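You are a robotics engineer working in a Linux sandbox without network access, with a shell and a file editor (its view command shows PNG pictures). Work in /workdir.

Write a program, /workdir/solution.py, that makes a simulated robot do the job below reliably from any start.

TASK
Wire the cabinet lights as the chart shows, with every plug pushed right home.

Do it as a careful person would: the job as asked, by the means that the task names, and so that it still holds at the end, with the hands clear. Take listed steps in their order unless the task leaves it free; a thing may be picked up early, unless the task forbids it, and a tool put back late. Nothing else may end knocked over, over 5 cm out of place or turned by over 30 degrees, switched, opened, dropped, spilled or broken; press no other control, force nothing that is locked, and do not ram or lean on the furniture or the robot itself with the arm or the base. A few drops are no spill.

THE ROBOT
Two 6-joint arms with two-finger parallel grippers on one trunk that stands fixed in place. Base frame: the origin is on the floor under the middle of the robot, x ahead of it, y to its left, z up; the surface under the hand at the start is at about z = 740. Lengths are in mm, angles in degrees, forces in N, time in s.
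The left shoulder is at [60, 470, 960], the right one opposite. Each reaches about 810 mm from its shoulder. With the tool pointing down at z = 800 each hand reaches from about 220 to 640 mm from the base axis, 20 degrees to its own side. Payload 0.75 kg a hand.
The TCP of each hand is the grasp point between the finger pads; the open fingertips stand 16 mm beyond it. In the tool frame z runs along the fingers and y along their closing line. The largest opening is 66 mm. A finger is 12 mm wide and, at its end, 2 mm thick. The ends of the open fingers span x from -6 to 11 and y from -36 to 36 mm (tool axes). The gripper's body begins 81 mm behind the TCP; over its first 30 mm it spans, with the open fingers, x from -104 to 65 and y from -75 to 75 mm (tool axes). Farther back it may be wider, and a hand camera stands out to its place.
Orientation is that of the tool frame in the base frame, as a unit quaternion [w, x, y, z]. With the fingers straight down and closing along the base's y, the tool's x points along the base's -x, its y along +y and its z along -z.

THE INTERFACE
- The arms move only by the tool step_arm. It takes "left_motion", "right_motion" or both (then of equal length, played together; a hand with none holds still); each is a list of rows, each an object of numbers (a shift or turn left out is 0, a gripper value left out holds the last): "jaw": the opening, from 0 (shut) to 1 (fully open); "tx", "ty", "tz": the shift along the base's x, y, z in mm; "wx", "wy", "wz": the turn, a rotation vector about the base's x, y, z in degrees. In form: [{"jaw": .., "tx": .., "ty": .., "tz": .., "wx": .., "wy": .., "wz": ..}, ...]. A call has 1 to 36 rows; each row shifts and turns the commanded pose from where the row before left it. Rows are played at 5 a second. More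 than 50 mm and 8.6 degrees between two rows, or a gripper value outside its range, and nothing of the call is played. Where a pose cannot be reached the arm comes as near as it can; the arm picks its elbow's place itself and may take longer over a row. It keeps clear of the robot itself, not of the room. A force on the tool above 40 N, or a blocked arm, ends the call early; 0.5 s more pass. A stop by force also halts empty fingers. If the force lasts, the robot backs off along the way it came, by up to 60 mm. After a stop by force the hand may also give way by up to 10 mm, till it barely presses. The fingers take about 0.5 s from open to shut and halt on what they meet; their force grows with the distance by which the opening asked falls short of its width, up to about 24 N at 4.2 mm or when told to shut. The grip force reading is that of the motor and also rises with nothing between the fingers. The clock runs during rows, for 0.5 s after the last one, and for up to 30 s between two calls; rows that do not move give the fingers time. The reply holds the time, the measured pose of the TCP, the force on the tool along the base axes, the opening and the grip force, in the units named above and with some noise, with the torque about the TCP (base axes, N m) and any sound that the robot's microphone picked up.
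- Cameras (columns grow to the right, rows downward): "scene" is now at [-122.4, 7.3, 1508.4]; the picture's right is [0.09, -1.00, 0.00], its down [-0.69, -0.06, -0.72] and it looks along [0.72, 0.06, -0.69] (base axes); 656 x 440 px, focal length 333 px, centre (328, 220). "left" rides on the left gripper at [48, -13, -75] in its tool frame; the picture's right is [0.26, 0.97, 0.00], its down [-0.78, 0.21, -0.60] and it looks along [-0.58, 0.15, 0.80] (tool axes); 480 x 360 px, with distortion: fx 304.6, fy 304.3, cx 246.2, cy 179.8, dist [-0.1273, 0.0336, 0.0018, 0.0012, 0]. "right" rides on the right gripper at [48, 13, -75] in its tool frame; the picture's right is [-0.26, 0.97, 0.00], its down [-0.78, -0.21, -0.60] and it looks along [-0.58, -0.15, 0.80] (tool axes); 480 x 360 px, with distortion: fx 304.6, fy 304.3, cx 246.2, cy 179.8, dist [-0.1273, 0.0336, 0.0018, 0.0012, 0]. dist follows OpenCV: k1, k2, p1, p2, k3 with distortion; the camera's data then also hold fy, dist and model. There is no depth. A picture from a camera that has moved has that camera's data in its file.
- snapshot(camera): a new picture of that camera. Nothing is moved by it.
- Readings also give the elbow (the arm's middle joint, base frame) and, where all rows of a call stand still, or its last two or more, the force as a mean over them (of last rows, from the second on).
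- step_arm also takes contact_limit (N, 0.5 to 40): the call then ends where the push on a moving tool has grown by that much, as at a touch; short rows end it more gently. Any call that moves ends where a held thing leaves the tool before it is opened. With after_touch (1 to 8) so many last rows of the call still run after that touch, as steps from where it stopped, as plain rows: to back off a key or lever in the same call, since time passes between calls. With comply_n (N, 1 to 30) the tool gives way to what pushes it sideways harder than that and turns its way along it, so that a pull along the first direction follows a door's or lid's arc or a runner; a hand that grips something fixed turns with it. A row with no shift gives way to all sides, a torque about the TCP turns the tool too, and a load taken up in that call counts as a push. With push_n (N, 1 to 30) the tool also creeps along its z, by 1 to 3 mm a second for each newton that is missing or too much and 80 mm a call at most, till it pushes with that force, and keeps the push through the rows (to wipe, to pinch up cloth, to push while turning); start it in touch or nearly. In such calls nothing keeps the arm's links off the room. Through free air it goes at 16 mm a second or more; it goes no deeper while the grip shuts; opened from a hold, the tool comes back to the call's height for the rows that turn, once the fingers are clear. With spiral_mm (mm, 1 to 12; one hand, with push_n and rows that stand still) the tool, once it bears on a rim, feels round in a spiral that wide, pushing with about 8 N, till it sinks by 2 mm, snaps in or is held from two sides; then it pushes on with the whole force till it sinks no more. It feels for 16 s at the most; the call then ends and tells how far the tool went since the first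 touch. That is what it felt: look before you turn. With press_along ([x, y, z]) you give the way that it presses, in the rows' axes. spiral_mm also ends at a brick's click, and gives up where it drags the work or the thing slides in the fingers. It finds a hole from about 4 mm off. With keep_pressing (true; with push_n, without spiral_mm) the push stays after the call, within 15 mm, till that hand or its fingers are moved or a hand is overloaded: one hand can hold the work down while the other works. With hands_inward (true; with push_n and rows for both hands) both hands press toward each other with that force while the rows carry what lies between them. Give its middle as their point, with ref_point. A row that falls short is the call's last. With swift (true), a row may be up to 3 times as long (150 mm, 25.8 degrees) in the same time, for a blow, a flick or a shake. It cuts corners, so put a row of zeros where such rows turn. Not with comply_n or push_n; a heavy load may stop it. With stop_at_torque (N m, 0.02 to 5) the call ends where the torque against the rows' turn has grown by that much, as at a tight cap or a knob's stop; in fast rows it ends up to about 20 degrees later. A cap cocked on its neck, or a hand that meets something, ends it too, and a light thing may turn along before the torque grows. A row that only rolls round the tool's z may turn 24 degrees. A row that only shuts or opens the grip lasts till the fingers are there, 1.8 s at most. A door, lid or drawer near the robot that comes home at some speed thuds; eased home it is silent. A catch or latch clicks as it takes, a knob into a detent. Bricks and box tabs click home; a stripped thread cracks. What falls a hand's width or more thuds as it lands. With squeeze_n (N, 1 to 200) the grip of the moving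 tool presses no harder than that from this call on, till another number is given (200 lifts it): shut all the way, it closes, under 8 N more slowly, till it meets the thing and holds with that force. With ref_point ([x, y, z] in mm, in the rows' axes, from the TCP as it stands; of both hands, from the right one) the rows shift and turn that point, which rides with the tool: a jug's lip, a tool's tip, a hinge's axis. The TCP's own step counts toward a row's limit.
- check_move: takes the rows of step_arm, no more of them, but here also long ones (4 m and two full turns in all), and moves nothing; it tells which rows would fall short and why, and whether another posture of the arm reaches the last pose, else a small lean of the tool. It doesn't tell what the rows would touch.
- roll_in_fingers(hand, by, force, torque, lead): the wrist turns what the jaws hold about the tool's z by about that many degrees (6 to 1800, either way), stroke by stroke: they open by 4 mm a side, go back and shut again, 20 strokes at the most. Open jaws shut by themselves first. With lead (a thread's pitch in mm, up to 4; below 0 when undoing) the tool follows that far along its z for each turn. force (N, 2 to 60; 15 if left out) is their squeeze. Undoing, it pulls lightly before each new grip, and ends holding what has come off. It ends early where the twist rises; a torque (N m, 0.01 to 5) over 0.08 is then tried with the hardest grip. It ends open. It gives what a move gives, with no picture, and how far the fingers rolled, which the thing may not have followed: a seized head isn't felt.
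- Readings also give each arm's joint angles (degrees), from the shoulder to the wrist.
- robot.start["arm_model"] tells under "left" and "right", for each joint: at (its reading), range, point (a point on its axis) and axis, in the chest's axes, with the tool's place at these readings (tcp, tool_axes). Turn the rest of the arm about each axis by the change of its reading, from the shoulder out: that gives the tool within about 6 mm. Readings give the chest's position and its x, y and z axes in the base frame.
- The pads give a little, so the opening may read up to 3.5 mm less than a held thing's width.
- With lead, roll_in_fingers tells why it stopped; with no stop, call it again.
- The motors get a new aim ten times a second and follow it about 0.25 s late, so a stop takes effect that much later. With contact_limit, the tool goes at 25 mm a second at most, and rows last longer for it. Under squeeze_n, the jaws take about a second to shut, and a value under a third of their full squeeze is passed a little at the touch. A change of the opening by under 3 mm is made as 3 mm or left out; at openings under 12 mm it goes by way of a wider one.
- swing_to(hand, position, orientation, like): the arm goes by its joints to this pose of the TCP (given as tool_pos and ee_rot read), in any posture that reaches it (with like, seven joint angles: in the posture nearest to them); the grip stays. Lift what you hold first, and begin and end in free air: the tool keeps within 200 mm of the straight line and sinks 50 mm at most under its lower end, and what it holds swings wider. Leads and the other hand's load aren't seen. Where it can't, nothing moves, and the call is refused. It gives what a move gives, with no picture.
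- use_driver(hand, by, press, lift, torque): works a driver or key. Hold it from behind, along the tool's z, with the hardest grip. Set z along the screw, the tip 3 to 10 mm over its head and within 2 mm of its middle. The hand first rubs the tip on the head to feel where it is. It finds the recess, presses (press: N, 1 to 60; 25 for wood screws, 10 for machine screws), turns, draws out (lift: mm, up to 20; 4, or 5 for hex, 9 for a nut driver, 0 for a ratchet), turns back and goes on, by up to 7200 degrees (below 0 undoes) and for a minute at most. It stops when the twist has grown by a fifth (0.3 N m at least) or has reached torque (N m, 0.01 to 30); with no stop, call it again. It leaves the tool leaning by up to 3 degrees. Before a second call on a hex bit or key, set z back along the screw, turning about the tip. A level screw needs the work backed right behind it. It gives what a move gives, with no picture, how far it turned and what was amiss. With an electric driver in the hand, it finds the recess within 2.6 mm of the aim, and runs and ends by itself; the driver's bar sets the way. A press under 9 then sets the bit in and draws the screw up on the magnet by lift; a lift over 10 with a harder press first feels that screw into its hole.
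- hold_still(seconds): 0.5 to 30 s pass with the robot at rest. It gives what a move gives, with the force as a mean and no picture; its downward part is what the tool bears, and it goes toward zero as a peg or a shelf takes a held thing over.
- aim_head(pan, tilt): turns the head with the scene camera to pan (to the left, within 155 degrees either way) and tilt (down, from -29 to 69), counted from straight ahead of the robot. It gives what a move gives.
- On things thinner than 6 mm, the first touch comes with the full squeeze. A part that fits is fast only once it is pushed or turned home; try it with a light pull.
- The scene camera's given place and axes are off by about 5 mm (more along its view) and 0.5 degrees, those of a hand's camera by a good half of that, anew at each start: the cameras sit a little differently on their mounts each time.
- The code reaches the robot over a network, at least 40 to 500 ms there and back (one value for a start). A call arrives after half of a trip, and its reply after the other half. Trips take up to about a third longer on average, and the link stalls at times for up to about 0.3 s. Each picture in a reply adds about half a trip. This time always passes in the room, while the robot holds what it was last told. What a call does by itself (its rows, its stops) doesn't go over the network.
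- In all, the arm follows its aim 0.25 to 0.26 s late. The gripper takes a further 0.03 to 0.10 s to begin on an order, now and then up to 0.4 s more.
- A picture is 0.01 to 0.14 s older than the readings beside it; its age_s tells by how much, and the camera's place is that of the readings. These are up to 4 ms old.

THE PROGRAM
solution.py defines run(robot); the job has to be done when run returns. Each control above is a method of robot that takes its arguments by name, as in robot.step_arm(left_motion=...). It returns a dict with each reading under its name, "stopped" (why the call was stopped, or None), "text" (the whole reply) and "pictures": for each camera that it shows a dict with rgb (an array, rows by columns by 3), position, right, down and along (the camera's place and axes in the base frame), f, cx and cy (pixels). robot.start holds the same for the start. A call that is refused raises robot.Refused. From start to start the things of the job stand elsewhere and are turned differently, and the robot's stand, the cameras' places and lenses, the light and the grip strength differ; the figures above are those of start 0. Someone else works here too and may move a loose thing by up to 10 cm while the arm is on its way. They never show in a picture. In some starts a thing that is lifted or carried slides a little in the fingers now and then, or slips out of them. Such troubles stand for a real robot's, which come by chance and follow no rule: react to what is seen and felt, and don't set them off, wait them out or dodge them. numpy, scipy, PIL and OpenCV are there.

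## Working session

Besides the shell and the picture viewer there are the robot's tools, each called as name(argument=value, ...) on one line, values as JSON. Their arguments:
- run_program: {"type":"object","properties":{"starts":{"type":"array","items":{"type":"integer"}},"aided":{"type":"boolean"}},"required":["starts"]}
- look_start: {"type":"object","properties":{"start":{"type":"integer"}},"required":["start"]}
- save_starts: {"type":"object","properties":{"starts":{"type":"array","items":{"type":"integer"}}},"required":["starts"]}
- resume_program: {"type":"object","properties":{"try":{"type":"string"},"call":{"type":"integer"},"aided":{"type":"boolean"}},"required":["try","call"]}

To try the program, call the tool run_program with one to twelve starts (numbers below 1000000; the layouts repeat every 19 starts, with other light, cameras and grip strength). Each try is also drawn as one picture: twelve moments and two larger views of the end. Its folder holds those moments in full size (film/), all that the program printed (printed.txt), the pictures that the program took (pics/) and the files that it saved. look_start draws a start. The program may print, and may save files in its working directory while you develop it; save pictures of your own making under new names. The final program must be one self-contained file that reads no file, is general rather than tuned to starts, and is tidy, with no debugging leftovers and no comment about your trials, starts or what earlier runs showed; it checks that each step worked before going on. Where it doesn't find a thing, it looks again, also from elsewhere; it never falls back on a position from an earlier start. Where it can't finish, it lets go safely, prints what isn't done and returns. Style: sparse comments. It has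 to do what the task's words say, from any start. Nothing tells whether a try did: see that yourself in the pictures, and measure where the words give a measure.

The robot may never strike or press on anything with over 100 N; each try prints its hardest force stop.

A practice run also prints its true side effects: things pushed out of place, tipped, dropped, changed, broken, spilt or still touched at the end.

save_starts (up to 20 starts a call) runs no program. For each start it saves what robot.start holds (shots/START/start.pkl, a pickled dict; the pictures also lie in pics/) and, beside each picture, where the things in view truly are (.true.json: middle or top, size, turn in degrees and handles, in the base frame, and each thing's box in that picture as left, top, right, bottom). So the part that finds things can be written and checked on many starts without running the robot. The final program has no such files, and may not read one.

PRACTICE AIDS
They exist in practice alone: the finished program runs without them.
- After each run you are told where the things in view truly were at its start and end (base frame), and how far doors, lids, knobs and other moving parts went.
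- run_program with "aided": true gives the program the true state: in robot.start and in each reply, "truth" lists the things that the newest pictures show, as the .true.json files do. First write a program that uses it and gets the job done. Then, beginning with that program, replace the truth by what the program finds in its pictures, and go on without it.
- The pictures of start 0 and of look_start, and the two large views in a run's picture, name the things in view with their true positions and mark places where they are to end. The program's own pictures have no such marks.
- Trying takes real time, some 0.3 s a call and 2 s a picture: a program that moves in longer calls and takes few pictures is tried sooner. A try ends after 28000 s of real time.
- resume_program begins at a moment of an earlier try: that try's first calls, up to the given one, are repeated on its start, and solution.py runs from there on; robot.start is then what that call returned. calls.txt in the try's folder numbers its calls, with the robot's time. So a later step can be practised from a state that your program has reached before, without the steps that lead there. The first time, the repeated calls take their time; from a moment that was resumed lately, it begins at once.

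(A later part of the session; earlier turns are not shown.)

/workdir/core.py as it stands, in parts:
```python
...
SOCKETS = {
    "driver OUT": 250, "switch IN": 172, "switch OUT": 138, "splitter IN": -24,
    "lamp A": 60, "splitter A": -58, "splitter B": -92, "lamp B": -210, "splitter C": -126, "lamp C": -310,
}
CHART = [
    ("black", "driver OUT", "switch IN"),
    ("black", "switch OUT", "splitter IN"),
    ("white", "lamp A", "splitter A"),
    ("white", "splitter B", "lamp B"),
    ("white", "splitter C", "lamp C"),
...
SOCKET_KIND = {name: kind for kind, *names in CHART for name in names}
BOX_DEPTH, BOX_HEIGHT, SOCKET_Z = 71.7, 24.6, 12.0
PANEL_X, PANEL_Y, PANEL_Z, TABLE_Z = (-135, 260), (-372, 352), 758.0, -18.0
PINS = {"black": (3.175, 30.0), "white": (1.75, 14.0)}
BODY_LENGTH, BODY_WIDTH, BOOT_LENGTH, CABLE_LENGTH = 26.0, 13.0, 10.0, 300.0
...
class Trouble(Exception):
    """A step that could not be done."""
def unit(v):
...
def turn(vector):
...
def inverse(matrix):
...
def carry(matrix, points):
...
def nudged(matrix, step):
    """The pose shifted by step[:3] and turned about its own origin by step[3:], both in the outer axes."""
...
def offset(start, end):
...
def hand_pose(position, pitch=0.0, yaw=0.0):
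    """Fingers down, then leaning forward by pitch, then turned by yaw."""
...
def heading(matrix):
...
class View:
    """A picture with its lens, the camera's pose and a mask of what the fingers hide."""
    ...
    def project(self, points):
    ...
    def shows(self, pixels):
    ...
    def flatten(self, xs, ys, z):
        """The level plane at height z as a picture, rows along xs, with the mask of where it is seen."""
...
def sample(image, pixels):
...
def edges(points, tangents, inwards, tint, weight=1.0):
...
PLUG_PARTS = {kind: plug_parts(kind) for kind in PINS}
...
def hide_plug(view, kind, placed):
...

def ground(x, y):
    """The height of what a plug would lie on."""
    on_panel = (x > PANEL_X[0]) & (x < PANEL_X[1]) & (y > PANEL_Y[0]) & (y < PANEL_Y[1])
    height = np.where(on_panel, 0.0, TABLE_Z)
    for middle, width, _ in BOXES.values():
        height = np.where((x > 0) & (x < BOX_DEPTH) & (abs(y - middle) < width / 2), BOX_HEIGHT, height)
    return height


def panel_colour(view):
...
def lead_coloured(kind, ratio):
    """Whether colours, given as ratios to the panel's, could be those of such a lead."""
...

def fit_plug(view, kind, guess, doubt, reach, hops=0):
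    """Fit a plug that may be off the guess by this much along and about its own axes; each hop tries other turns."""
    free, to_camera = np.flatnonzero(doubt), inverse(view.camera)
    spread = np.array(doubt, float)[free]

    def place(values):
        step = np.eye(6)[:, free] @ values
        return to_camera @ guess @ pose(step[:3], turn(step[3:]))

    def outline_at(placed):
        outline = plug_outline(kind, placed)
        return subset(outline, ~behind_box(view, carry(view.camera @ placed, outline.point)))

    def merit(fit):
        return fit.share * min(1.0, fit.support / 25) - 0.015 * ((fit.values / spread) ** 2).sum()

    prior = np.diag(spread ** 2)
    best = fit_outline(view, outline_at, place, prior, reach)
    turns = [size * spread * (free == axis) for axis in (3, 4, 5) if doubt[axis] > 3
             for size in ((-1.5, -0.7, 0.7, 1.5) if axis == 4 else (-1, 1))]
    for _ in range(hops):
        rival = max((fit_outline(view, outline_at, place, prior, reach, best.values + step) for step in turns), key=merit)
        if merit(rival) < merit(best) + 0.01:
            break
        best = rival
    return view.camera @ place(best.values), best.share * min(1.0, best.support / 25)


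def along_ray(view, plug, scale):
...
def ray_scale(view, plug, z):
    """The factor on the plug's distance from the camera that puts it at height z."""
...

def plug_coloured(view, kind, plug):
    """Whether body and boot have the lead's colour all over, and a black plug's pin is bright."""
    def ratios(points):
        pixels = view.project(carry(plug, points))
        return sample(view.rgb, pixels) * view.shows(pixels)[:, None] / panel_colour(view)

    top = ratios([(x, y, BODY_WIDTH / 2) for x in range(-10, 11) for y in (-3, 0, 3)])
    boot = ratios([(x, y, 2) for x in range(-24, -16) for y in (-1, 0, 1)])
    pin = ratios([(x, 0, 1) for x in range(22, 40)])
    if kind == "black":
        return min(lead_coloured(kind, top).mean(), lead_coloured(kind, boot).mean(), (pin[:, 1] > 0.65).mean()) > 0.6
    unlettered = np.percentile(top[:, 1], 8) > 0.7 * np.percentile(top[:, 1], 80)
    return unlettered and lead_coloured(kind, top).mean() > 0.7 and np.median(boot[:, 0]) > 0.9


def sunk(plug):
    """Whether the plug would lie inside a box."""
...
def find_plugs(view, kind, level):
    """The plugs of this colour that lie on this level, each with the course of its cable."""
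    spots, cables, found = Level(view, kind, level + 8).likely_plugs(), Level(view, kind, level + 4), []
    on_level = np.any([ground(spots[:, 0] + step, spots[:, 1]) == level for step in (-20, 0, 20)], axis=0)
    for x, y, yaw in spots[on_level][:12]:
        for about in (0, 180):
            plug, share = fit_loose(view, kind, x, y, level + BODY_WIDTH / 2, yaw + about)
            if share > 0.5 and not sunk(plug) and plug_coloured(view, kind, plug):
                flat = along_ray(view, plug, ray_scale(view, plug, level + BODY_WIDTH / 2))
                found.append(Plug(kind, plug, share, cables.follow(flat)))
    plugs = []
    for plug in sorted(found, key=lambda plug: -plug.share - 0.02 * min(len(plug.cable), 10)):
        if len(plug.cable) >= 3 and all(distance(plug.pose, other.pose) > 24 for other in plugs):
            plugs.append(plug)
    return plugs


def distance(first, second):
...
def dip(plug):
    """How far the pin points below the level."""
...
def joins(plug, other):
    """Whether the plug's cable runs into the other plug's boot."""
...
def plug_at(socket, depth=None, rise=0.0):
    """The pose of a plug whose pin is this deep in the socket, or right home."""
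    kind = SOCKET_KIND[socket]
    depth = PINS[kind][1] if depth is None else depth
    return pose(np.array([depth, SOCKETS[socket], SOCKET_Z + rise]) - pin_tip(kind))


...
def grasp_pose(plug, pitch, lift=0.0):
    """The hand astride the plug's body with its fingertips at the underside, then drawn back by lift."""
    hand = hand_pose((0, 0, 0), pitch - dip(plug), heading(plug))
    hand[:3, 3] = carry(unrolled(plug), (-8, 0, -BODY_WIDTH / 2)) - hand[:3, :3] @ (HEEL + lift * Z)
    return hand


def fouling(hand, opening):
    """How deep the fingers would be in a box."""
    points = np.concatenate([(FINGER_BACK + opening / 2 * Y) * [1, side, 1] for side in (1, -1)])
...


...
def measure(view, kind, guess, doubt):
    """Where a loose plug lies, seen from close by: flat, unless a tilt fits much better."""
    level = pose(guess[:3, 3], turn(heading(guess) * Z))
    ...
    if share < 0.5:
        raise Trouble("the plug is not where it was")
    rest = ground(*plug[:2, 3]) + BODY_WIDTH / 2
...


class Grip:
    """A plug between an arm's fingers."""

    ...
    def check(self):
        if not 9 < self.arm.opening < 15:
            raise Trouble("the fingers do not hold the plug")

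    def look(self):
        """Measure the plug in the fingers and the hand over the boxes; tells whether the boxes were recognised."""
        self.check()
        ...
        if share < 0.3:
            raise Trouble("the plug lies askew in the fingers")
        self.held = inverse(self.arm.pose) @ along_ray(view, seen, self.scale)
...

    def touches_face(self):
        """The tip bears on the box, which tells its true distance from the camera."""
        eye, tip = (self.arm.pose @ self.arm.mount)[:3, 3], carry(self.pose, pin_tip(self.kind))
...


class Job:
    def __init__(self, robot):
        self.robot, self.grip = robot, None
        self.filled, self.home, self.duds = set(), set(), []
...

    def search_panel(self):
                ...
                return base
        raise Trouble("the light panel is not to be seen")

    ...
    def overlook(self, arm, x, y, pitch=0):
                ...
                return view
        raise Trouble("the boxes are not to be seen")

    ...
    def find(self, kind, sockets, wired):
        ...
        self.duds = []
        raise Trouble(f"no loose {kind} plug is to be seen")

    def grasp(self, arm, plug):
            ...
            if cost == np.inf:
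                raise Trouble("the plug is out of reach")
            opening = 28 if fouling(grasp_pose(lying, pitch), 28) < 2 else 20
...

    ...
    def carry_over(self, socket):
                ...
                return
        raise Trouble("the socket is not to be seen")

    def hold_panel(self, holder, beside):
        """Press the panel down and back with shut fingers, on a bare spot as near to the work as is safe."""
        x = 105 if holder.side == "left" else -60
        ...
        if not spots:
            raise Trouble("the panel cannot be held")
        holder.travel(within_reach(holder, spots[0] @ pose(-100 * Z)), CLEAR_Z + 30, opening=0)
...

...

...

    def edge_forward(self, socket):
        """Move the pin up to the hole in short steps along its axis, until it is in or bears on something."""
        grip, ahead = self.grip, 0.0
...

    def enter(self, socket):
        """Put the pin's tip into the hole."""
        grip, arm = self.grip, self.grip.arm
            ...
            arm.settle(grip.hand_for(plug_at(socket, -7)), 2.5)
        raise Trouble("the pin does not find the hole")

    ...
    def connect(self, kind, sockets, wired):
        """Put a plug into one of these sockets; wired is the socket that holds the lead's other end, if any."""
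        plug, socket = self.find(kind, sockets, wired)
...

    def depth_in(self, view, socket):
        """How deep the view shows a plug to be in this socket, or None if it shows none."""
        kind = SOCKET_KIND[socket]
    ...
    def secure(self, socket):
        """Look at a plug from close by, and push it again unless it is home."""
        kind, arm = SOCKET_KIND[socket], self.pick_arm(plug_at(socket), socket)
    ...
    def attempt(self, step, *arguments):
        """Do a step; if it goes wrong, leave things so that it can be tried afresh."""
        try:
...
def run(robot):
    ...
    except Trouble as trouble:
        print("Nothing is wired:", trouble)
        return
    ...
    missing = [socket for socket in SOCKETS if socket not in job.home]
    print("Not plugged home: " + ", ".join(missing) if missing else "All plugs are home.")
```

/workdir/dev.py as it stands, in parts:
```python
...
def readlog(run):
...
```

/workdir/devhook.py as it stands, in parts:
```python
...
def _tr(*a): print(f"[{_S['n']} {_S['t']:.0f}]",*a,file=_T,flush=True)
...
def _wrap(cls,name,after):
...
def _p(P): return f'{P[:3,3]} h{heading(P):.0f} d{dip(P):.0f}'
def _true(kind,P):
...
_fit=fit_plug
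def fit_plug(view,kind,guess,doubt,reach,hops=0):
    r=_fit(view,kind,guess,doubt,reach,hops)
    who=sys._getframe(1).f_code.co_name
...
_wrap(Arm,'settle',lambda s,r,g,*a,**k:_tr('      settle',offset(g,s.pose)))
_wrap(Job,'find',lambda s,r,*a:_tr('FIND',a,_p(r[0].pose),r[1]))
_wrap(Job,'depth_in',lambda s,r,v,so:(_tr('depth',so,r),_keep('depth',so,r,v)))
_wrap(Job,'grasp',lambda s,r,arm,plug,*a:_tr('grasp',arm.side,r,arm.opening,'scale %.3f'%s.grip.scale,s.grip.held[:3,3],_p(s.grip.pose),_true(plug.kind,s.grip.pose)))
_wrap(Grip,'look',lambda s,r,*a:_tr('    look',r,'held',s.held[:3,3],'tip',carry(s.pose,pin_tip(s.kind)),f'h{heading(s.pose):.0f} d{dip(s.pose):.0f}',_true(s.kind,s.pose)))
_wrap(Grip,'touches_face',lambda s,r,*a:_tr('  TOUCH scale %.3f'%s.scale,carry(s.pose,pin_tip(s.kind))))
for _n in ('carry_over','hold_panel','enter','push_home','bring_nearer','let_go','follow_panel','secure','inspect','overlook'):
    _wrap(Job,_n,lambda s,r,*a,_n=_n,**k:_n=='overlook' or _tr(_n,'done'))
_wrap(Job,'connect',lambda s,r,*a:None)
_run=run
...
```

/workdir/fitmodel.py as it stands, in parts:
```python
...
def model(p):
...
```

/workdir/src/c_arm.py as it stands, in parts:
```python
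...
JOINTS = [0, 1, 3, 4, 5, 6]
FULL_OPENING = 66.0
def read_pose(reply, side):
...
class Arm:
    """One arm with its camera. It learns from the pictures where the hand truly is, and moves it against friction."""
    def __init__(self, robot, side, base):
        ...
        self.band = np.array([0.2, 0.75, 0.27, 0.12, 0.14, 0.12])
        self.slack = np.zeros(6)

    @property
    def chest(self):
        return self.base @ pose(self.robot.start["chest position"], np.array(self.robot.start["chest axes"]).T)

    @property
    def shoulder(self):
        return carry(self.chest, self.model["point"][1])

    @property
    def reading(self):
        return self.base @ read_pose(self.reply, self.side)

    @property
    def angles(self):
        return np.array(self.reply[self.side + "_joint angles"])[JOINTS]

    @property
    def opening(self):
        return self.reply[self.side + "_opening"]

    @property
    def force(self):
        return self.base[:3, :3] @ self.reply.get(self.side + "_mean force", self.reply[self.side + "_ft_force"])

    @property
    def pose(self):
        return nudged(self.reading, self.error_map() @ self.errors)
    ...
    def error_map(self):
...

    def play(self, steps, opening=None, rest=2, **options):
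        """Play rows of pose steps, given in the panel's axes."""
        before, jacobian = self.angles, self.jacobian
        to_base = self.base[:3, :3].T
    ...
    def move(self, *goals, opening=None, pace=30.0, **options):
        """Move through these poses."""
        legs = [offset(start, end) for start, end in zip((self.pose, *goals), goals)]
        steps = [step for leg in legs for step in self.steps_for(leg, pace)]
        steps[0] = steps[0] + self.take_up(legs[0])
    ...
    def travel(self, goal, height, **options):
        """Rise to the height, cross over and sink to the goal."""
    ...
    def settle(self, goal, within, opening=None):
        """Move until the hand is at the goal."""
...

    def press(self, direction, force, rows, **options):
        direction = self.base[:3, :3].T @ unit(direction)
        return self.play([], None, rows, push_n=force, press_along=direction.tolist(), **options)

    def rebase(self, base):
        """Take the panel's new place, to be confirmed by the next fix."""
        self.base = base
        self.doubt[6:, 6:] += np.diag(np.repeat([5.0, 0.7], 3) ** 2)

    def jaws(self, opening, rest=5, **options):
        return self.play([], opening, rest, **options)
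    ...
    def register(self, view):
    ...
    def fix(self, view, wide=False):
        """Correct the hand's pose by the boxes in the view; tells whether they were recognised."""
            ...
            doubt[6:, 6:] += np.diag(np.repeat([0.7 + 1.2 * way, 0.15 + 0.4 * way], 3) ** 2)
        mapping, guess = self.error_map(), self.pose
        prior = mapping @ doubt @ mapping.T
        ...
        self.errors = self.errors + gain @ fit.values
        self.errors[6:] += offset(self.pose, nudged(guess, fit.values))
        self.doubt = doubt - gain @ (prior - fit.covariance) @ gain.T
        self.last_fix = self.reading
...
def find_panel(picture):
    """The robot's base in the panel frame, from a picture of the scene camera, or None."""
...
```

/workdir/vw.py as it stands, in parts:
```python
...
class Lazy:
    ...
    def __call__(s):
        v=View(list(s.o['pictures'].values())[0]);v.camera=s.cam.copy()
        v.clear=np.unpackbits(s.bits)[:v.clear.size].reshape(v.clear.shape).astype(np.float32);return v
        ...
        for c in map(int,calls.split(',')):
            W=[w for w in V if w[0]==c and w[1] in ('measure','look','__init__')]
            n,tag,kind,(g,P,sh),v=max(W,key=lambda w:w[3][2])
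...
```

```bash
cd /workdir && cp -r src src_v2 && python - <<'E'
import re
def sub(path,old,new,count=1):
    s=open(path).read();assert s.count(old)>=1,(path,old);open(path,'w').write(s.replace(old,new,count))
c='src/c_arm.py'
sub(c,'''        self.slack = np.zeros(6)

''','''        self.slack = np.zeros(6)
        self.refresh()

    def refresh(self):
        chest = self.base @ pose(self.robot.start["chest position"], np.array(self.robot.start["chest axes"]).T)
        self.shoulder = carry(chest, self.model["point"][1])
        self.jacobian = self.tool_motions(chest)
        self.error_map = np.c_[self.jacobian, np.eye(6)]
        self.reading = self.base @ read_pose(self.reply, self.side)
        self.pose = nudged(self.reading, self.error_map @ self.errors)

''')
s=open(c).read()
a=s.index('    @property\n    def chest');b=s.index('    @property\n    def angles');s=s[:a]+s[b:]
a=s.index('    @property\n    def force');b=s.index('    def play')
s=s[:a]+'''    @property
    def force(self):
        return np.linalg.norm(self.reply[self.side + "_ft_force"])

    def tool_motions(self, frame):
        """The tool's motion for one degree of each joint, with the chest at this frame."""
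        axes, points = [], []
        for joint, angle in zip(JOINTS, self.angles):
            axis, point = unit(np.array(self.model["axis"][joint])), np.array(self.model["point"][joint])
            axes.append(frame[:3, :3] @ axis)
            points.append(carry(frame, point))
            rotation = turn(axis * (angle - self.model["at"][joint]))
            frame = frame @ pose(point - rotation @ point, rotation)
        return np.c_[np.radians(np.cross(axes, carry(frame, self.model["tcp"]) - np.array(points))), axes].T

    def stretch(self, goal):
        """How far the wrist would be from the shoulder with the hand at the goal."""
        wrist = carry(nudged(goal, -self.error_map @ self.errors), -200 * Z)
        return np.linalg.norm(wrist - self.shoulder)

    def twist(self, hand):
        """How far the wrist is rolled from its middle with the hand at this pose."""
        x, y, _ = hand[:3, 3] - self.shoulder
        return (heading(hand) - np.degrees(np.arctan2(y, x))) % 360 - 180

'''+s[b:]
open(c,'w').write(s)
sub(c,'''**options)
        moved = self.angles''','''**options)
        self.refresh()
        moved = self.angles''')
sub(c,'''        """Move through these poses."""
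        legs = [offset(start, end) for start, end in zip((self.pose, *goals), goals)]
''','''        """Move through these poses, never rolling the wrist by way of its stop."""
        path = [self.pose]
        for goal in goals:
            if abs(self.twist(goal) - self.twist(path[-1])) > 150:
                middle = (path[-1][:3, 3] + goal[:3, 3]) / 2
                roll = (self.twist(goal) + self.twist(path[-1])) / 2 - self.twist(hand_pose(middle))
                path.append(hand_pose(middle, 0, roll))
            path.append(goal)
        legs = [offset(start, end) for start, end in zip(path, path[1:])]
''')
sub(c,'''    def press(self, direction, force, rows, **options):
        direction = self.base[:3, :3].T @ unit(direction)
        return self.play([], None, rows, push_n=force, press_along=direction.tolist(), **options)
''','''    def press(self, direction, force, rows, steps=(), **options):
        direction = self.base[:3, :3].T @ unit(direction)
        return self.play(steps, None, rows, push_n=force, press_along=direction.tolist(), **options)
''')
sub(c,'''[5.0, 0.7], 3) ** 2)
''','''[5.0, 0.7], 3) ** 2)
        self.refresh()
''')
sub(c,'mapping, guess = self.error_map(), self.pose','mapping, guess = self.error_map, self.pose')
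sub(c,'''        self.errors[6:] += offset(self.pose, nudged(guess, fit.values))
''','''        self.errors[6:] += offset(nudged(self.reading, mapping @ self.errors), nudged(guess, fit.values))
        self.refresh()
''')
d='src/d_find.py'
sub(d,'def fit_plug(view, kind, guess, doubt, reach, hops=0):','def fit_plug(view, kind, guess, doubt, reach, hops=0, roll=0.0):')
sub(d,'return to_camera @ guess @ pose(step[:3], turn(step[3:]))','return to_camera @ guess @ pose(step[:3], turn(step[3:]) @ rolled)')
sub(d,'spread = np.array(doubt, float)[free]','spread, rolled = np.array(doubt, float)[free], turn(roll * X)')
sub(d,'return view.camera @ place(best.values), best.share','return view.camera @ place(best.values) @ pose(rotation=rolled.T), best.share')
sub(d,'''    plugs = []
    for plug in sorted(found, key=lambda plug: -plug.share - 0.02 * min(len(plug.cable), 10)):
        if len(plug.cable) >= 3 and all(distance(plug.pose, other.pose) > 24 for other in plugs):
            plugs.append(plug)
    return plugs
''','''    return distinct([plug for plug in found if len(plug.cable) >= 3])


def distinct(found):
    """Of plugs found at one place, the one seen best, with the longest cable seen there."""
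    plugs = []
    for plug in sorted(found, key=lambda plug: -plug.share - 0.02 * min(len(plug.cable), 10)):
        if all(distance(plug.pose, other.pose) > 24 for other in plugs):
            alike = [other.cable for other in found if distance(plug.pose, other.pose) < 8 and other.pose[:3, 0] @ plug.pose[:3, 0] > 0.9]
            plugs.append(plug._replace(cable=max(alike, key=len)))
    return plugs
''')
E
cat > src/e_task.py <<'E'
HEEL, TOE = np.array([7.9, 0, 16.2]), np.array([-1.8, 0, 16.2])
FINGER_BACK = np.array([(x, 2 + 0.44 * up, 16.2 - up) for up in (0, 8, 16, 24) for x in (7.9 + 0.2 * up, -1.8 - 0.35 * up)])
GRIPPER_CORNERS = np.array([(x, y, -81) for x in (-104, 65) for y in (-75, 75)])
REACH, CLEAR_Z, CARRY_Z, HOIST_Z = 588.0, 110.0, 75.0, 190.0
# The lean of the fingers against a plug: the best one, and the greatest that still shows its pin and socket.
BEST_PITCH, WORK_PITCH = 4, 20
# The hand that holds the panel keeps this far from the other one, and this near to the panel's middle.
HOLD_GAP, HOLD_RANGE = 200, 330
# Pushes in the order tried: the force, and the radius of a sway that frees a wedged pin.
PUSHES = ((15, 0), (21, 0), (18, 3.5), (25, 0), (19, 3.5), (27, 0), (27, 0))


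def pin_tip(kind):
    return (BODY_LENGTH / 2 + PINS[kind][1]) * X


def boot_end(plug):
    return carry(plug, -(BODY_LENGTH / 2 + BOOT_LENGTH) * X)


def plug_at(socket, depth=None, rise=0.0):
    """The pose of a plug whose pin is this deep in the socket, or right home."""
    kind = SOCKET_KIND[socket]
    depth = PINS[kind][1] if depth is None else depth
    return pose(np.array([depth, SOCKETS[socket], SOCKET_Z + rise]) - pin_tip(kind))


def fingertip_height(hand):
    return carry(hand, [HEEL, TOE])[:, 2].min()


def grasp_pose(plug, pitch, lift=0.0):
    """The hand astride the plug's body with its fingertips at the underside, then drawn back by lift."""
    hand = hand_pose((0, 0, 0), pitch - dip(plug), heading(plug))
    underside = plug[:3, 3] + turn(heading(plug) * Z) @ turn(dip(plug) * Y) @ (-8, 0, -BODY_WIDTH / 2)
    hand[:3, 3] = underside - hand[:3, :3] @ (HEEL + lift * Z)
    return hand


def fouling(hand, opening):
    """How deep the fingers would be in a box."""
    points = np.concatenate([(FINGER_BACK + opening / 2 * Y) * [1, side, 1] for side in (1, -1)])
    x, y, z = carry(hand, points).T
    return np.max((ground(x, y) == BOX_HEIGHT) * np.maximum(BOX_HEIGHT - z, 0))


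def clears_chart(hand):
    x, _, z = carry(hand, GRIPPER_CORNERS).T
    return (x < PANEL_X[1] + 5 + 0.5 * (z - TABLE_Z)).all()


def facing(arm, plug):
    """The plug, turned a little if the wrist could not roll far enough to line up with it."""
    twist = arm.twist(grasp_pose(plug, 0))
    return nudged(plug, np.r_[0, 0, 0, 0, 0, np.clip(twist, -163, 163) - twist])


def best_pitch(arm, plug, socket=None, reach=REACH):
    """The cost and the lean of this arm's best grasp on the plug, fit for the socket if one is given."""
    options, plug = [(np.inf, BEST_PITCH)], facing(arm, plug)
    if socket and abs(SOCKETS[socket] - arm.sign * HOLD_GAP) > HOLD_RANGE:
        return options[0]
    for pitch in range(-12, (WORK_PITCH if socket else 42) + 1, 2):
        hand = grasp_pose(plug, pitch)
        stretch = max(arm.stretch(hand), arm.stretch(grasp_pose(plug_at(socket), pitch)) + 15 if socket else 0)
        if clears_chart(hand) and stretch < reach and -35 < pitch - dip(plug) < 43:
            options.append((abs(pitch - BEST_PITCH) + 2 * fouling(hand, 22), pitch))
    return min(options)


def within_reach(arm, goal):
    while arm.stretch(goal) > REACH - 8:
        goal = nudged(goal, np.r_[5 * unit(arm.shoulder - carry(goal, -200 * Z)), 0, 0, 0])
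    return goal


def clearance(kind, plug):
    """How far the plug's lowest point is above what it lies on."""
    return carry(plug, np.concatenate(PLUG_PARTS[kind]))[:, 2].min() - ground(*plug[:2, 3])


def measure(view, kind, guess, doubt):
    """Where a loose plug lies, seen from close by: flat, unless a tilt fits much better."""
    level = pose(guess[:3, 3], turn(heading(guess) * Z))
    plug, share = fit_plug(view, kind, level, (doubt, doubt, 0.5 * doubt, 0, 0, doubt), 2 * doubt, hops=1)
    if share < 0.85:
        tilted, tilted_share = fit_plug(view, kind, guess, (doubt, doubt, 0.7 * doubt, 14, 14, doubt), 2 * doubt, hops=3)
        if tilted_share > share + 0.1 and not sunk(tilted) and not -18 < clearance(kind, tilted) < -6:
            plug, share = tilted, tilted_share
    if share < 0.5:
        raise Trouble("the plug is not where it was")
    gap = clearance(kind, plug)
    if -18 < gap < (4.5 if abs(dip(plug)) < 1 else 0):
        plug = along_ray(view, plug, ray_scale(view, plug, plug[2, 3] - gap))
    return plug


def mate_side(plug, plugs):
    """Whether the other end of the plug's lead lies to its left (1) or right (-1); 0 if that is not seen."""
    ends = [other.pose[1, 3] for other in plugs if linked(plug, other)] + list(plug.cable[34:, 1][-1:])
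    return np.sign(ends[0] - plug.pose[1, 3]) if ends else 0


def linked(plug, other):
    return other is not plug and (joins(plug, other) or joins(other, plug))


def unlikeliness(plug):
    level = ground(*plug.pose[:2, 3])
    return 500 * max(0.8 - plug.share, 0) + 3 * max(12 - len(plug.cable), 0) + 100 * (level > 0) + 200 * (level < 0)


class Grip:
    """A plug between an arm's fingers."""

    def __init__(self, arm, kind, lying):
        self.arm, self.kind, self.lying = arm, kind, lying
        self.scale, self.share = 1.0, 0.0
        guess = inverse(arm.pose) @ lying
        lean = np.degrees(np.arctan2(guess[2, 0], -guess[0, 0]))
        self.held = pose(guess[:3, 3] * [1, 0, 1], hand_pose((0, 0, 0), -lean)[:3, :3])

    @property
    def pose(self):
        return self.arm.pose @ self.held

    @property
    def holds(self):
        return 9 < self.arm.opening < 18

    @property
    def is_deep(self):
        """Whether the fingertips are near the plug's underside: past its middle, yet clear of the panel at a socket."""
        return -SOCKET_Z + 0.5 < carry(inverse(self.held), HEEL)[2] < -1

    def hand_for(self, plug):
        return plug @ inverse(self.held)

    def tip(self, socket):
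        return carry(self.pose, pin_tip(self.kind)) - [0, SOCKETS[socket], SOCKET_Z]

    def is_in(self, socket):
        tip = self.tip(socket)
        return tip[0] > 3.5 and np.linalg.norm(tip[1:]) < 5

    def fit(self, view, doubt, reach, hops):
        # A wide opening means that the square body is held by two opposite edges.
        roll = 45.0 if self.arm.opening > 14 else 0.0
        return fit_plug(view, self.kind, along_ray(view, self.pose, 1 / self.scale), doubt, reach, hops, roll)

    def view(self):
        if not self.holds:
            raise Trouble("the fingers do not hold the plug")
        return self.arm.look()

    def first_look(self):
        flat = abs(dip(self.lying)) < 1
        seen, self.share = self.fit(self.view(), (4, 0.6, 3, 0, 0.5 if flat else 6, 0.4), 14, 0 if flat else 2)
        if self.share > 0.3:
            self.held = inverse(self.arm.pose) @ seen

    def look(self, wide=False):
        """Measure the plug in the fingers and the hand over the boxes; tells whether the boxes were recognised."""
        view = self.view()
        seen, self.share = self.fit(view, (0.5, 0.3, 0.5, 0, 0.3, 0.2), 0, 0)
        if self.share < 0.85:
            slid, share = self.fit(view, (5, 0.4, 4, 0, 8, 0.4), 20, 2)
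            if share > max(self.share + 0.17, 0.4):
                seen, self.share = slid, share
        if self.share > 0.3:
            self.held = inverse(self.arm.pose) @ along_ray(view, seen, self.scale)
        hide_plug(view, self.kind, inverse(view.camera) @ seen)
        return self.arm.fix(view) or wide and self.arm.fix(view, wide=True)

    def touches_face(self):
        """The tip bears on the box, which tells its true distance from the camera."""
        eye, tip = (self.arm.pose @ self.arm.mount)[:3, 3], carry(self.pose, pin_tip(self.kind))
        factor = np.clip(self.scale * (0.4 - eye[0]) / (tip[0] - eye[0]), 0.95, 1.06) / self.scale
        self.scale *= factor
        self.held = inverse(self.arm.pose) @ pose(eye + factor * (self.pose[:3, 3] - eye), self.pose[:3, :3])


class Job:
    def __init__(self, robot):
        self.robot, self.grip = robot, None
        self.filled, self.home = set(), set()
        # Where the lead in hand was last known to be, where plugs lay before it was moved, and finds that proved false.
        self.lead_seen, self.earlier, self.duds = None, [], []
        base = find_panel(robot.start["pictures"]["scene"])
        base = self.search_panel() if base is None else base
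        self.arms = [Arm(robot, side, base) for side in ("left", "right")]
        for arm in self.arms:
            arm.register(View(robot.start["pictures"][arm.side]))

    def search_panel(self):
        for aim in (None, (0, 48), (20, 45), (-20, 45), (0, 60)):
            if aim:
                self.robot.aim_head(pan=aim[0], tilt=aim[1])
            base = find_panel(self.robot.snapshot(camera="scene")["pictures"]["scene"])
            if base is not None:
                return base
        raise Trouble("the light panel is not to be seen")

    def follow_panel(self):
        base = self.search_panel()
        for arm in self.arms:
            arm.rebase(base)

    def other(self, arm):
        return self.arms[arm.side == "left"]

    def nearer_arm(self, y):
        return min(self.arms, key=lambda arm: abs(arm.shoulder[1] - y))

    def park(self, arm):
        goal = arm.base @ hand_pose((330, 430 * arm.sign, PANEL_Z + 240))
        if distance(goal, arm.pose) > 40:
            arm.travel(goal, goal[2, 3] - 60)

    def overlook(self, arm, x, y, pitch=0):
        self.park(self.other(arm))
        for moved in (False, True):
            if moved:
                self.park(arm)
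                self.follow_panel()
            arm.travel(within_reach(arm, hand_pose((x, y, 180), pitch)), CLEAR_Z, opening=FULL_OPENING)
            view = arm.look()
            if arm.fix(view) or arm.fix(view, wide=True):
                return view
        raise Trouble("the boxes are not to be seen")

    def views_around(self, x, y):
        """Views from ever farther to the sides: behind the boxes and before them, beginning where x is."""
        for aside in (0, 110, -110, 220, -220):
            across = np.clip(y + aside, PANEL_Y[0] + 50, PANEL_Y[1] - 50)
            arm = self.nearer_arm(across)
            for behind in (x > BOX_DEPTH, x <= BOX_DEPTH):
                if behind:
                    yield self.overlook(arm, 50, across)
                    arm.move(within_reach(arm, hand_pose((60, across, 180), 20)))
                    yield arm.look()
                else:
                    yield self.overlook(arm, -20, across, -22)
                    yield self.overlook(arm, -75, across, -22)

    def plan(self, plug, socket):
        """The cost of getting the plug to the socket, and the arm that takes it, be it only to bring it nearer."""
        options = [(min(best_pitch(arm, plug, socket)[0], 25 + best_pitch(arm, plug)[0], 200), arm) for arm in self.arms]
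        return min(options, key=lambda option: max(option[0], 6) + 0.01 * option[1].stretch(grasp_pose(plug_at(socket), 0)))

    def first_end(self, plug, plugs, sockets):
        """The cost of beginning a lead with this plug, and its socket."""
        (x, y, _), side = plug.pose[:3, 3], mate_side(plug, plugs)
        # A carried cable hooks away from its other end, so crossing the two ends leaves a plain loop.
        socket = min(sockets, key=lambda name: -side * SOCKETS[name] if side and x > BOX_DEPTH else abs(SOCKETS[name] - y))
        # The other end is shoved outward meanwhile: better not off the panel, nor into the leads still lying.
        cost = 150 if not side or abs(y + 80 * side) > 295 else 40 * (side < 0)
        cost += 0.5 * abs(y + 40 * side - self.lead_seen[1]) + np.clip(x - 180, -60, 0)
        return cost + self.plan(plug.pose, socket)[0], socket

    def second_end(self, plug, plugs, wired):
        """How unlikely it is that this plug's cable leads to the socket `wired`."""
        boot = boot_end(plug.pose)
        span = np.linalg.norm(boot - boot_end(plug_at(wired)))
        if span > CABLE_LENGTH or any(linked(plug, other) for other in plugs):
            return np.inf
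        # Behind the boxes, part of the cable is used up by its turn at the socket.
        excess = max(span - CABLE_LENGTH + 85, 0) * (boot[0] > BOX_DEPTH)
        unmoved = any(distance(plug.pose, place) < 12 for place in self.earlier)
        return 0.1 * span + excess * (40 if unmoved else 3) + 30 * (plug.cable[:, 0].min() > BOX_DEPTH + 10)

    def is_loose(self, plug):
        taken = [plug_at(socket, depth) for socket in self.filled for depth in (None, 5)]
        return all(distance(plug.pose, place) > 13 for place in taken + self.duds)

    def find(self, kind, sockets, wired):
        """The plug to take next and its socket. The more doubtful the best find, the longer it looks on."""
        plugs = []
        for count, view in enumerate(self.views_around(*self.lead_seen)):
            for level in (0.0, BOX_HEIGHT, TABLE_Z):
                plugs = distinct(plugs + [plug for plug in find_plugs(view, kind, level) if self.is_loose(plug)])
                options = [(self.second_end(plug, plugs, wired), sockets[0]) if wired else self.first_end(plug, plugs, sockets)
                           for plug in plugs]
                costs = [cost + unlikeliness(plug) for plug, (cost, _) in zip(plugs, options)]
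                if min(costs, default=np.inf) < min(90 + 30 * count, 420):
                    self.earlier = self.earlier if wired else [plug.pose for plug in plugs]
                    return plugs[np.argmin(costs)].pose, options[np.argmin(costs)][1]
        self.duds = []
        raise Trouble(f"no loose {kind} plug is to be seen")

    def grasp(self, arm, kind, lying, socket):
        """Take the plug; tells whether this grasp will do for the socket."""
        def choose():
            direct, any_way = (best_pitch(arm, lying, goal, REACH + 10) for goal in (socket, None))
            return (*direct, True) if direct[0] < 25 + any_way[0] else (*any_way, False)

        arm.travel(within_reach(arm, grasp_pose(facing(arm, lying), choose()[1], 55)), CLEAR_Z, opening=36)
        self.duds.append(lying)
        for lift, doubt in ((20, 9), (4, 4)):
            view = arm.look()
            arm.fix(view)
            lying = measure(view, kind, lying, doubt)
            cost, pitch, direct = choose()
            if cost == np.inf:
                raise Trouble("the plug is out of reach")
            hand = grasp_pose(facing(arm, lying), pitch)
            arm.settle(hand @ pose(-lift * Z), 2.0, 28 if fouling(hand, 28) < 2 else 20)
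        self.duds.pop()
        if fingertip_height(hand) < ground(*carry(hand, HEEL)[:2]) + 2:
            arm.press(-Z, 3, 6)
            if arm.pose[2, 3] > hand[2, 3] + 4:
                arm.press(-Z, 7, 6)
        else:
            arm.settle(hand, 2.0)
        self.close_on(arm, kind, lying)
        return direct and self.grip.is_deep

    def close_on(self, arm, kind, lying):
        arm.jaws(0, 4)
        self.grip = Grip(arm, kind, lying)
        self.grip.first_look()

    def release(self, arm):
        self.grip = None
        arm.jaws(25, 3)
        arm.move(arm.pose @ pose(-45 * Z))

    def set_down(self, socket):
        """Lay the held plug flat behind the boxes, near where it lay, and where a hand can take it to the socket."""
        grip, arm = self.grip, self.grip.arm
        x, y, _ = grip.lying[:3, 3]
        yaw = np.clip(heading(grip.lying), -25, 25)
        places = [pose((along, across, BODY_WIDTH / 2), turn(yaw * Z)) for along in np.arange(max(x, 130), 124, -15)
                  for across in np.clip(y + np.arange(-120, 121, 30), PANEL_Y[0] + 40, PANEL_Y[1] - 40)]
        place = min(places, key=lambda place: distance(place, grip.lying) + abs(place[1, 3] - y)
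                    + 8 * max(self.plan(place, socket)[0], 8) + 20 * max(arm.stretch(grip.hand_for(place)) - REACH, 0))
        self.lead_seen = place[:2, 3]
        goal = grip.hand_for(nudged(place, np.r_[0, 0, 5, 0, 0, 0]))
        arm.travel(goal, goal[2, 3] + 15 if grip.pose[0, 3] > BOX_DEPTH + 40 else CARRY_Z, pace=15)
        arm.press(-Z, 3, 6)
        self.release(arm)

    def carry_over(self, socket, wired):
        grip, arm = self.grip, self.grip.arm
        if wired and grip.pose[0, 3] > -30:
            # Hoisted over its other end, the cable comes out from between the boxes and cannot catch on them.
            arm.move(nudged(arm.pose, np.r_[-10, 0, 45, 0, 0, 0]),
                     within_reach(arm, grip.hand_for(pose((10, SOCKETS[wired], HOIST_Z)))), pace=18)
            arm.move(within_reach(arm, grip.hand_for(plug_at(socket, -20, 90))), pace=18)
        hover = grip.hand_for(plug_at(socket, -12, 38))
        arm.travel(within_reach(arm, hover), CARRY_Z, pace=18)
        if not grip.look():
            self.regain_sight(socket)
            arm.travel(grip.hand_for(plug_at(socket, -12, 38)), CARRY_Z, pace=18)
        arm.settle(grip.hand_for(plug_at(socket, -11)), 2.5)
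        grip.look()
        if grip.share < 0.3:
            raise Trouble("the plug lies askew in the fingers")

    def regain_sight(self, socket):
        """Look at the boxes from higher up, where the shut fingers do not hide them."""
        grip, arm = self.grip, self.grip.arm
        for moved in (False, True):
            if moved:
                self.follow_panel()
            arm.move(within_reach(arm, hand_pose((35, SOCKETS[socket], 125))), pace=18)
            if grip.look(wide=True):
                return
        raise Trouble("the socket is not to be seen")

    def hold_panel(self, holder, beside):
        """Press the panel down and back with shut fingers, on a bare spot as near to the work as is safe."""
        lean = turn(-25 * holder.sign * X) @ hand_pose((0, 0, 0))[:3, :3]
        nearest = holder.base[0, 3] + 272
        for xs in ((105, 130), (-60, -35))[::holder.sign]:
            spots = [pose((x, beside + holder.sign * aside, 26), lean) for aside in range(HOLD_GAP, 620, 30) for x in xs]
            spots = [spot for spot in spots
                     if abs(spot[1, 3]) <= HOLD_RANGE and spot[0, 3] > nearest and holder.stretch(spot) < REACH - 23][:10]
            if spots:
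                break
        else:
            raise Trouble("the panel cannot be held")
        holder.travel(within_reach(holder, spots[0] @ pose(-100 * Z)), CLEAR_Z + 30, opening=0)
        view = holder.look()
        holder.fix(view)

        def clutter(spot):
            x, y, _ = carry(spot, 26 * Z)
            image, seen = view.flatten(x + np.arange(-14.0, 15), y + np.arange(-14.0, 15), 0.0)
            red = image[..., 0] / panel_colour(view)[0]
            return max(np.mean(seen & ((red < 0.52) | (red > 1.3))) + 0.1 * np.mean(~seen), 0.02)

        spot = min(spots, key=clutter)
        holder.move(spot @ pose(-50 * Z), spot)
        holder.press(np.array([-0.3, 0, -1]), 20, 12, comply_n=2, keep_pressing=True)

    def edge_forward(self, socket):
        """Move the pin up to the hole in short steps along its axis, until it is in or bears on something."""
        grip, ahead = self.grip, 0.0
        for step in range(16):
            grip.look()
            tip = grip.tip(socket)
            ahead = max(0.0, ahead + depth - tip[0]) if step else 0.0
            if tip[0] > 4 or ahead > 5 or grip.arm.force > 25:
                return
            lined_up = np.linalg.norm(tip[1:]) < 0.7 + 0.07 * step
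            depth = max(tip[0] + 2.5, -5)
            if not lined_up and tip[0] < -0.5:
                depth = min(depth, -2.5)
            grip.arm.move(grip.hand_for(plug_at(socket, depth)))

    def enter(self, socket):
        """Put the pin's tip into the hole."""
        grip, arm = self.grip, self.grip.arm
        for attempt in range(5):
            self.edge_forward(socket)
            if not grip.is_in(socket):
                arm.press(X, 7, 6, comply_n=1)
                grip.look()
            if -7 < grip.tip(socket)[0] <= 3.5:
                grip.touches_face()
                if attempt % 2 or np.linalg.norm(grip.tip(socket)[1:]) < 1.5:
                    arm.press(X, 10, 10, spiral_mm=3)
                    grip.look()
            if grip.is_in(socket):
                return
            self.back_out(socket)
            arm.settle(grip.hand_for(plug_at(socket, -7)), 2.5)
        raise Trouble("the pin does not find the hole")

    def back_out(self, socket):
        arm = self.grip.arm
        arm.settle(nudged(arm.pose, np.r_[-6 - max(self.grip.tip(socket)[0], 0), 0, 0, 0, 0, 0]), 2.5)

    def push_home(self, socket):
        """Push ever harder until the plug is home, then let go of it."""
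        grip, arm, snapped = self.grip, self.grip.arm, False
        angles = np.linspace(0, 4 * np.pi, 25)
        swell = np.minimum(1, np.minimum(angles, angles[::-1]) / (np.pi / 2))[:, None]
        circles = np.diff(swell * (np.outer(0.6 * np.sin(angles), np.eye(6)[1]) + np.outer(np.cos(angles), np.eye(6)[2])), axis=0)
        for force, sway in PUSHES:
            reply = arm.press(X, force, 2, sway * circles) if sway else arm.press(X, force, 14, comply_n=1)
            snapped = snapped or "snap" in reply["text"]
            if snapped or force > 20:
                grip.look()
                if grip.tip(socket)[0] > PINS[grip.kind][1] - (4.0 if snapped else 0.5):
                    self.home.add(socket)
                    break
        arm.press(X, 1, 5)
        self.release(arm)

    def connect(self, kind, sockets, wired):
        """Put a plug into one of these sockets; wired is the socket that holds the lead's other end, if any."""
        lying, self.socket = self.find(kind, sockets, wired)
        self.lead_seen, socket = lying[:2, 3], self.socket
        arm = self.plan(lying, socket)[1]
        if distance(arm.pose, lying) > distance(self.other(arm).pose, lying):
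            self.overlook(arm, 20, lying[1, 3])
        if not self.grasp(arm, kind, lying, socket):
            return self.set_down(socket)
        self.carry_over(socket, wired)
        self.hold_panel(self.other(arm), SOCKETS[socket])
        self.enter(socket)
        self.filled.add(socket)
        self.duds = []
        self.lead_seen = np.array([2 * BOX_DEPTH, (SOCKETS[socket] + lying[1, 3]) / 2])
        self.push_home(socket)

    def depth_in(self, view, socket):
        """How deep the view shows a plug to be in this socket, or None if it shows none."""
        kind = SOCKET_KIND[socket]
        fits = [fit_plug(view, kind, plug_at(socket, PINS[kind][1] - short), (3, 0.7, 0.7, 0, 1, 1), 3)
                for short in range(0, int(PINS[kind][1]) - 3, 5)]
        plug, share = max(fits, key=lambda fit: fit[1])
        return carry(plug, pin_tip(kind))[0] if share > 0.45 else None

    def secure(self, socket):
        """Look at a plug from close by, and push it again unless it is home."""
        kind, arm = SOCKET_KIND[socket], self.plan(plug_at(socket), socket)[1]
        pitch = best_pitch(arm, plug_at(socket), socket)[1]
        self.overlook(arm, -30, SOCKETS[socket])
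        for lift in (50, 25):
            arm.settle(grasp_pose(plug_at(socket), pitch, lift), 3.0, 36)
            view = arm.look()
            depth = self.depth_in(view, socket) if arm.fix(view) else None
            if depth is not None:
                break
        if depth is None:
            # A cable across the plug can spoil its outline, but not its colour.
            if socket not in self.home or not body_coloured(view, kind, plug_at(socket)):
                self.filled.remove(socket)
                self.home.discard(socket)
                self.lead_seen = plug_at(socket, -10)[:2, 3]
        elif depth > PINS[kind][1] - 1.5:
            self.home.add(socket)
        else:
            self.home.discard(socket)
            for lift in (20, 0):
                arm.settle(grasp_pose(plug_at(socket, depth), pitch, lift), 1.5, 24)
            self.socket = socket
            self.close_on(arm, kind, plug_at(socket, depth))
            self.hold_panel(self.other(arm), SOCKETS[socket])
            self.push_home(socket)

    def inspect(self):
        """Look along the row, and see to each plug that does not plainly show as right home."""
        pending = sorted(self.filled, key=SOCKETS.get)
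        while pending:
            group = [socket for socket in pending if SOCKETS[socket] < SOCKETS[pending[0]] + 190]
            pending, y = pending[len(group):], (SOCKETS[group[0]] + SOCKETS[group[-1]]) / 2
            view = self.overlook(self.nearer_arm(y), -45, y)
            for socket in group:
                if (self.depth_in(view, socket) or 0) > PINS[SOCKET_KIND[socket]][1] - 1.5:
                    self.home.add(socket)
                else:
                    self.attempt(self.secure, socket)

    def let_go(self):
        """Take the hands off the work; a plug that is not in a socket is laid down first."""
        grip = self.grip
        for arm in self.arms:
            if arm.pose[2, 3] < CLEAR_Z and not (grip and arm is grip.arm):
                self.release(arm) if arm.opening > 3 else self.park(arm)
        if grip:
            self.grip, self.lead_seen = grip, grip.pose[:2, 3]
            if grip.holds and self.socket not in self.filled:
                if -6 < grip.tip(self.socket)[0] < 20 and grip.pose[2, 3] < BOX_HEIGHT:
                    self.back_out(self.socket)
                self.set_down(self.socket)
            else:
                self.release(grip.arm)

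    def attempt(self, step, *arguments):
        """Do a step; if it goes wrong, leave things so that it can be tried afresh."""
        try:
            step(*arguments)
        except (Trouble, self.robot.Refused) as trouble:
            print(trouble)
            for _ in range(3):
                try:
                    return self.let_go()
                except (Trouble, self.robot.Refused):
                    self.grip = None

    def wire_lead(self, number):
        kind, *ends = CHART[number]
        self.lead_seen = np.array([PANEL_X[1], np.interp(number + 0.5, (0, len(CHART)), PANEL_Y[::-1])])
        secured = set()
        for _ in range(12):
            sockets = [name for name in ends if name not in self.filled]
            unsure = [name for name in ends if name in self.filled - self.home - secured]
            if unsure:
                secured.add(unsure[0])
                self.attempt(self.secure, unsure[0])
            elif sockets:
                self.attempt(self.connect, kind, sockets, next((name for name in ends if name in self.filled), None))
        return self.filled >= set(ends)

    def wire(self):
        for arm in self.arms:
            self.attempt(self.park, arm)
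        for arm in self.arms[::-1]:
            self.attempt(self.overlook, arm, 0, 170 * arm.sign)
        for _ in range(3):
            wired = all(self.wire_lead(number) for number in range(len(CHART)))
            self.attempt(self.inspect)
            if not wired or len(self.home) == len(SOCKETS):
                break
        for arm in self.arms:
            self.attempt(self.park, arm)


def run(robot):
    try:
        job = Job(robot)
    except Trouble as trouble:
        print("Nothing is wired:", trouble)
        return
    job.wire()
    missing = [socket for socket in SOCKETS if socket not in job.home]
    print("Not plugged home: " + ", ".join(missing) if missing else "All plugs are home.")
E
python - <<'E'
def sub(path,old,new,count=1):
    s=open(path).read();assert s.count(old)>=1,(path,old);open(path,'w').write(s.replace(old,new,count))
d='/workdir/src/d_find.py'
sub(d,'''def plug_coloured(view, kind, plug):
    """Whether body and boot have the lead's colour all over, and a black plug's pin is bright."""
    def ratios(points):
        pixels = view.project(carry(plug, points))
        return sample(view.rgb, pixels) * view.shows(pixels)[:, None] / panel_colour(view)

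    top = ratios([(x, y, BODY_WIDTH / 2) for x in range(-10, 11) for y in (-3, 0, 3)])
    boot = ratios([(x, y, 2) for x in range(-24, -16) for y in (-1, 0, 1)])
    pin = ratios([(x, 0, 1) for x in range(22, 40)])
''','''def colour_ratios(view, points):
    pixels = view.project(points)
    return sample(view.rgb, pixels) * view.shows(pixels)[:, None] / panel_colour(view)


def body_coloured(view, kind, plug):
    return lead_coloured(kind, colour_ratios(view, carry(plug, PLUG_TOP))).mean() > 0.6


def plug_coloured(view, kind, plug):
    """Whether body and boot have the lead's colour all over, and a black plug's pin is bright."""
    top = colour_ratios(view, carry(plug, PLUG_TOP))
    boot = colour_ratios(view, carry(plug, [(x, y, 2) for x in range(-24, -16) for y in (-1, 0, 1)]))
    pin = colour_ratios(view, carry(plug, [(x, 0, 1) for x in range(22, 40)]))
''')
sub(d,'''

def ground(x, y):''','''
PLUG_TOP = [(x, y, BODY_WIDTH / 2) for x in range(-10, 11) for y in (-3, 0, 3)]


def ground(x, y):''')
sub('/workdir/src/e_task.py','self.robot, self.grip = robot, None','self.robot, self.grip, self.socket = robot, None, None')
h='/workdir/devhook.py'
sub(h,'def fit_plug(view,kind,guess,doubt,reach,hops=0):\n    r=_fit(view,kind,guess,doubt,reach,hops)','def fit_plug(view,kind,guess,doubt,reach,hops=0,roll=0.0):\n    r=_fit(view,kind,guess,doubt,reach,hops,roll)')
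sub(h,"('measure','look','__init__')","('measure','fit')")
sub(h,"_p(r[0].pose),r[1]))","_p(r[0]),r[1]))")
sub(h,"""_wrap(Job,'grasp',lambda s,r,arm,plug,*a:_tr('grasp',arm.side,r,arm.opening,'scale %.3f'%s.grip.scale,s.grip.held[:3,3],_p(s.grip.pose),_true(plug.kind,s.grip.pose)))""",
"""_wrap(Job,'grasp',lambda s,r,arm,kind,*a:_tr('grasp',arm.side,r,arm.opening,'p%.0f'%np.degrees(np.arcsin(s.grip.held[2,0])),'share %.2f'%s.grip.share,s.grip.held[:3,3],_p(s.grip.pose),_true(kind,s.grip.pose)))""")
sub(h,"_wrap(Grip,'look',lambda s,r,*a:_tr('    look',r,","_wrap(Grip,'look',lambda s,r,*a,**k:_tr('    look',r,'%.2f'%s.share,")
sub(h,"'push_home','bring_nearer',","'set_down','regain_sight',")
sub(h,"_wrap(Job,'connect'","_wrap(Job,'push_home',lambda s,r,so:_tr('HOME' if so in s.home else 'NOT HOME',so))\n_wrap(Job,'connect'")
sub('/workdir/vw.py',"('measure','look','__init__')","('measure','fit','look','__init__')")
E
./build.sh devhook.py && python -m pyflakes core.py; cat replay.py | head -30
```

```text
from dev import readlog
class Replay:
    class Refused(Exception): pass
    def __init__(s,run):
        s.log=readlog(run);s.start=s.log[0][2];s.i=0
    def __getattr__(s,name):
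        def call(**k):
            s.i+=1
            n,kk,o=s.log[s.i]
            assert n==name,(n,name,s.i)
            return o
        return call
python3.13: No module named pyflakes
```

```bash
cd /workdir && wc -l solution.py core.py && cat > smoke.py <<'E'
# loose replay of an old log: only there to shake out Python errors and to tabulate the planner
import sys,time,numpy as np
from dev import readlog
import core
from core import *
class Loose:
    class Refused(Exception): pass
    def __init__(s,run): s.L=readlog(run);s.start=s.L[0][2];s.i=0;s.last=s.start
    def step_arm(s,**k):
        rows=k.get('left_motion') or k['right_motion'];assert 1<=len(rows)<=36
        for r in rows: assert np.linalg.norm([r.get(a,0) for a in('tx','ty','tz')])<=50 and np.linalg.norm([r.get(a,0) for a in('wx','wy','wz')])<=8.6,r
        if s.L[s.i+1][0]=='step_arm': s.i+=1;s.last=s.L[s.i][2]
        return s.last
    def snapshot(s,camera):
        while True:
            s.i+=1
            if s.i>=len(s.L)-2: raise SystemExit('log used up')
            if s.L[s.i][0]=='snapshot' and camera in s.L[s.i][2]['pictures']: return s.L[s.i][2]
    def aim_head(s,**k): return s.last
if sys.argv[1]=='plan':
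    R=Loose('009_start17');job=Job(R)
    for org in ((290,-30),(290,70),(340,120),(380,-17),(390,20),(390,70),(385,141),(390,170)):
        for a in job.arms: a.rebase(pose((-org[0],-org[1],-758)))
        out=[];t=time.time()
        for y,so in ((320,'switch IN'),(95,'switch OUT'),(175,'splitter IN'),(-50,'lamp A'),(30,'splitter A'),(-195,'splitter B'),(-115,'lamp B'),(-340,'splitter C'),(-260,'lamp C')):
            c,a=job.plan(pose((212,y,6.5)),so);c2,a2=job.plan(pose((165,y,6.5)),so);out.append(f'{y}:{a.side[0]}{c:.0f}/{a2.side[0]}{c2:.0f}')
        print(org,*out,'%.3fs'%((time.time()-t)/18))
else:
    for n in ('find','grasp','carry_over','hold_panel','enter','push_home','secure','set_down','let_go'):
        def w(f,n=n):
            def g(s,*a):
                t=time.time();r=f(s,*a);print(n,s.robot.i,'%.1fs'%(time.time()-t),end='; ',flush=True);return r
            return g
        setattr(Job,n,w(getattr(Job,n)))
    run(Loose(sys.argv[1]))
E
python smoke.py plan; timeout 240 python smoke.py 009_start17 2>&1 | tail -12 | cut -c1-700
```

```text
  1488 solution.py
  1412 core.py
  2900 total
(290, -30) 320:l0/l0 95:l2/l0 175:l0/l0 -50:r0/r0 30:r45/r8 -195:r0/r0 -115:r0/r0 -340:r0/r0 -260:r0/r0 0.007s
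(290, 70) 320:l0/l0 95:l0/l0 175:l0/l0 -50:l14/l2 30:l0/l0 -195:r0/r0 -115:r6/r0 -340:r0/r0 -260:r0/r0 0.007s
(340, 120) 320:l0/l0 95:l0/l0 175:l0/l0 -50:l14/l0 30:l0/l0 -195:r12/r0 -115:l59/l45 -340:r0/r0 -260:r0/r0 0.007s
(380, -17) 320:l0/l0 95:l47/l10 175:l10/l10 -50:r51/r12 30:r200/l53 -195:r0/r0 -115:r10/r0 -340:r0/r0 -260:r0/r0 0.007s
(390, 20) 320:l0/l0 95:l16/l4 175:l2/l0 -50:l200/r51 30:l59/l45 -195:r6/r0 -115:r47/r8 -340:r0/r0 -260:r0/r0 0.006s
(390, 70) 320:l0/l0 95:l8/l0 175:l0/l0 -50:l200/l55 30:l45/l8 -195:r14/r2 -115:r61/r45 -340:r0/r0 -260:r4/r0 0.007s
(385, 141) 320:l0/l0 95:l0/l0 175:l0/l0 -50:l45/l8 30:l6/l0 -195:r55/r16 -115:r200/l51 -340:r2/r0 -260:r14/r2 0.007s
(390, 170) 320:l0/l0 95:l0/l0 175:l0/l0 -50:l16/l4 30:l2/l0 -195:l200/r53 -115:l57/l43 -340:r14/r14 -260:r47/r10 0.007s
let_go 109 0.0s; find 110 2.6s; grasp 122 0.3s; carry_over 132 0.1s; hold_panel 182 0.0s; the fingers do not hold the plug
let_go 198 0.0s; the light panel is not to be seen
let_go 706 0.0s; the light panel is not to be seen
let_go 723 0.0s; the light panel is not to be seen
let_go 735 0.0s; the light panel is not to be seen
let_go 747 0.0s; the light panel is not to be seen
let_go 759 0.0s; the light panel is not to be seen
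let_go 771 0.0s; the light panel is not to be seen
let_go 783 0.0s; the light panel is not to be seen
let_go 795 0.0s; the light panel is not to be seen
let_go 818 0.0s; the light panel is not to be seen
let_go 830 0.0s; Not plugged home: driver OUT, switch IN, switch OUT, splitter IN, lamp A, splitter A, splitter B, lamp B, splitter C, lamp C
```

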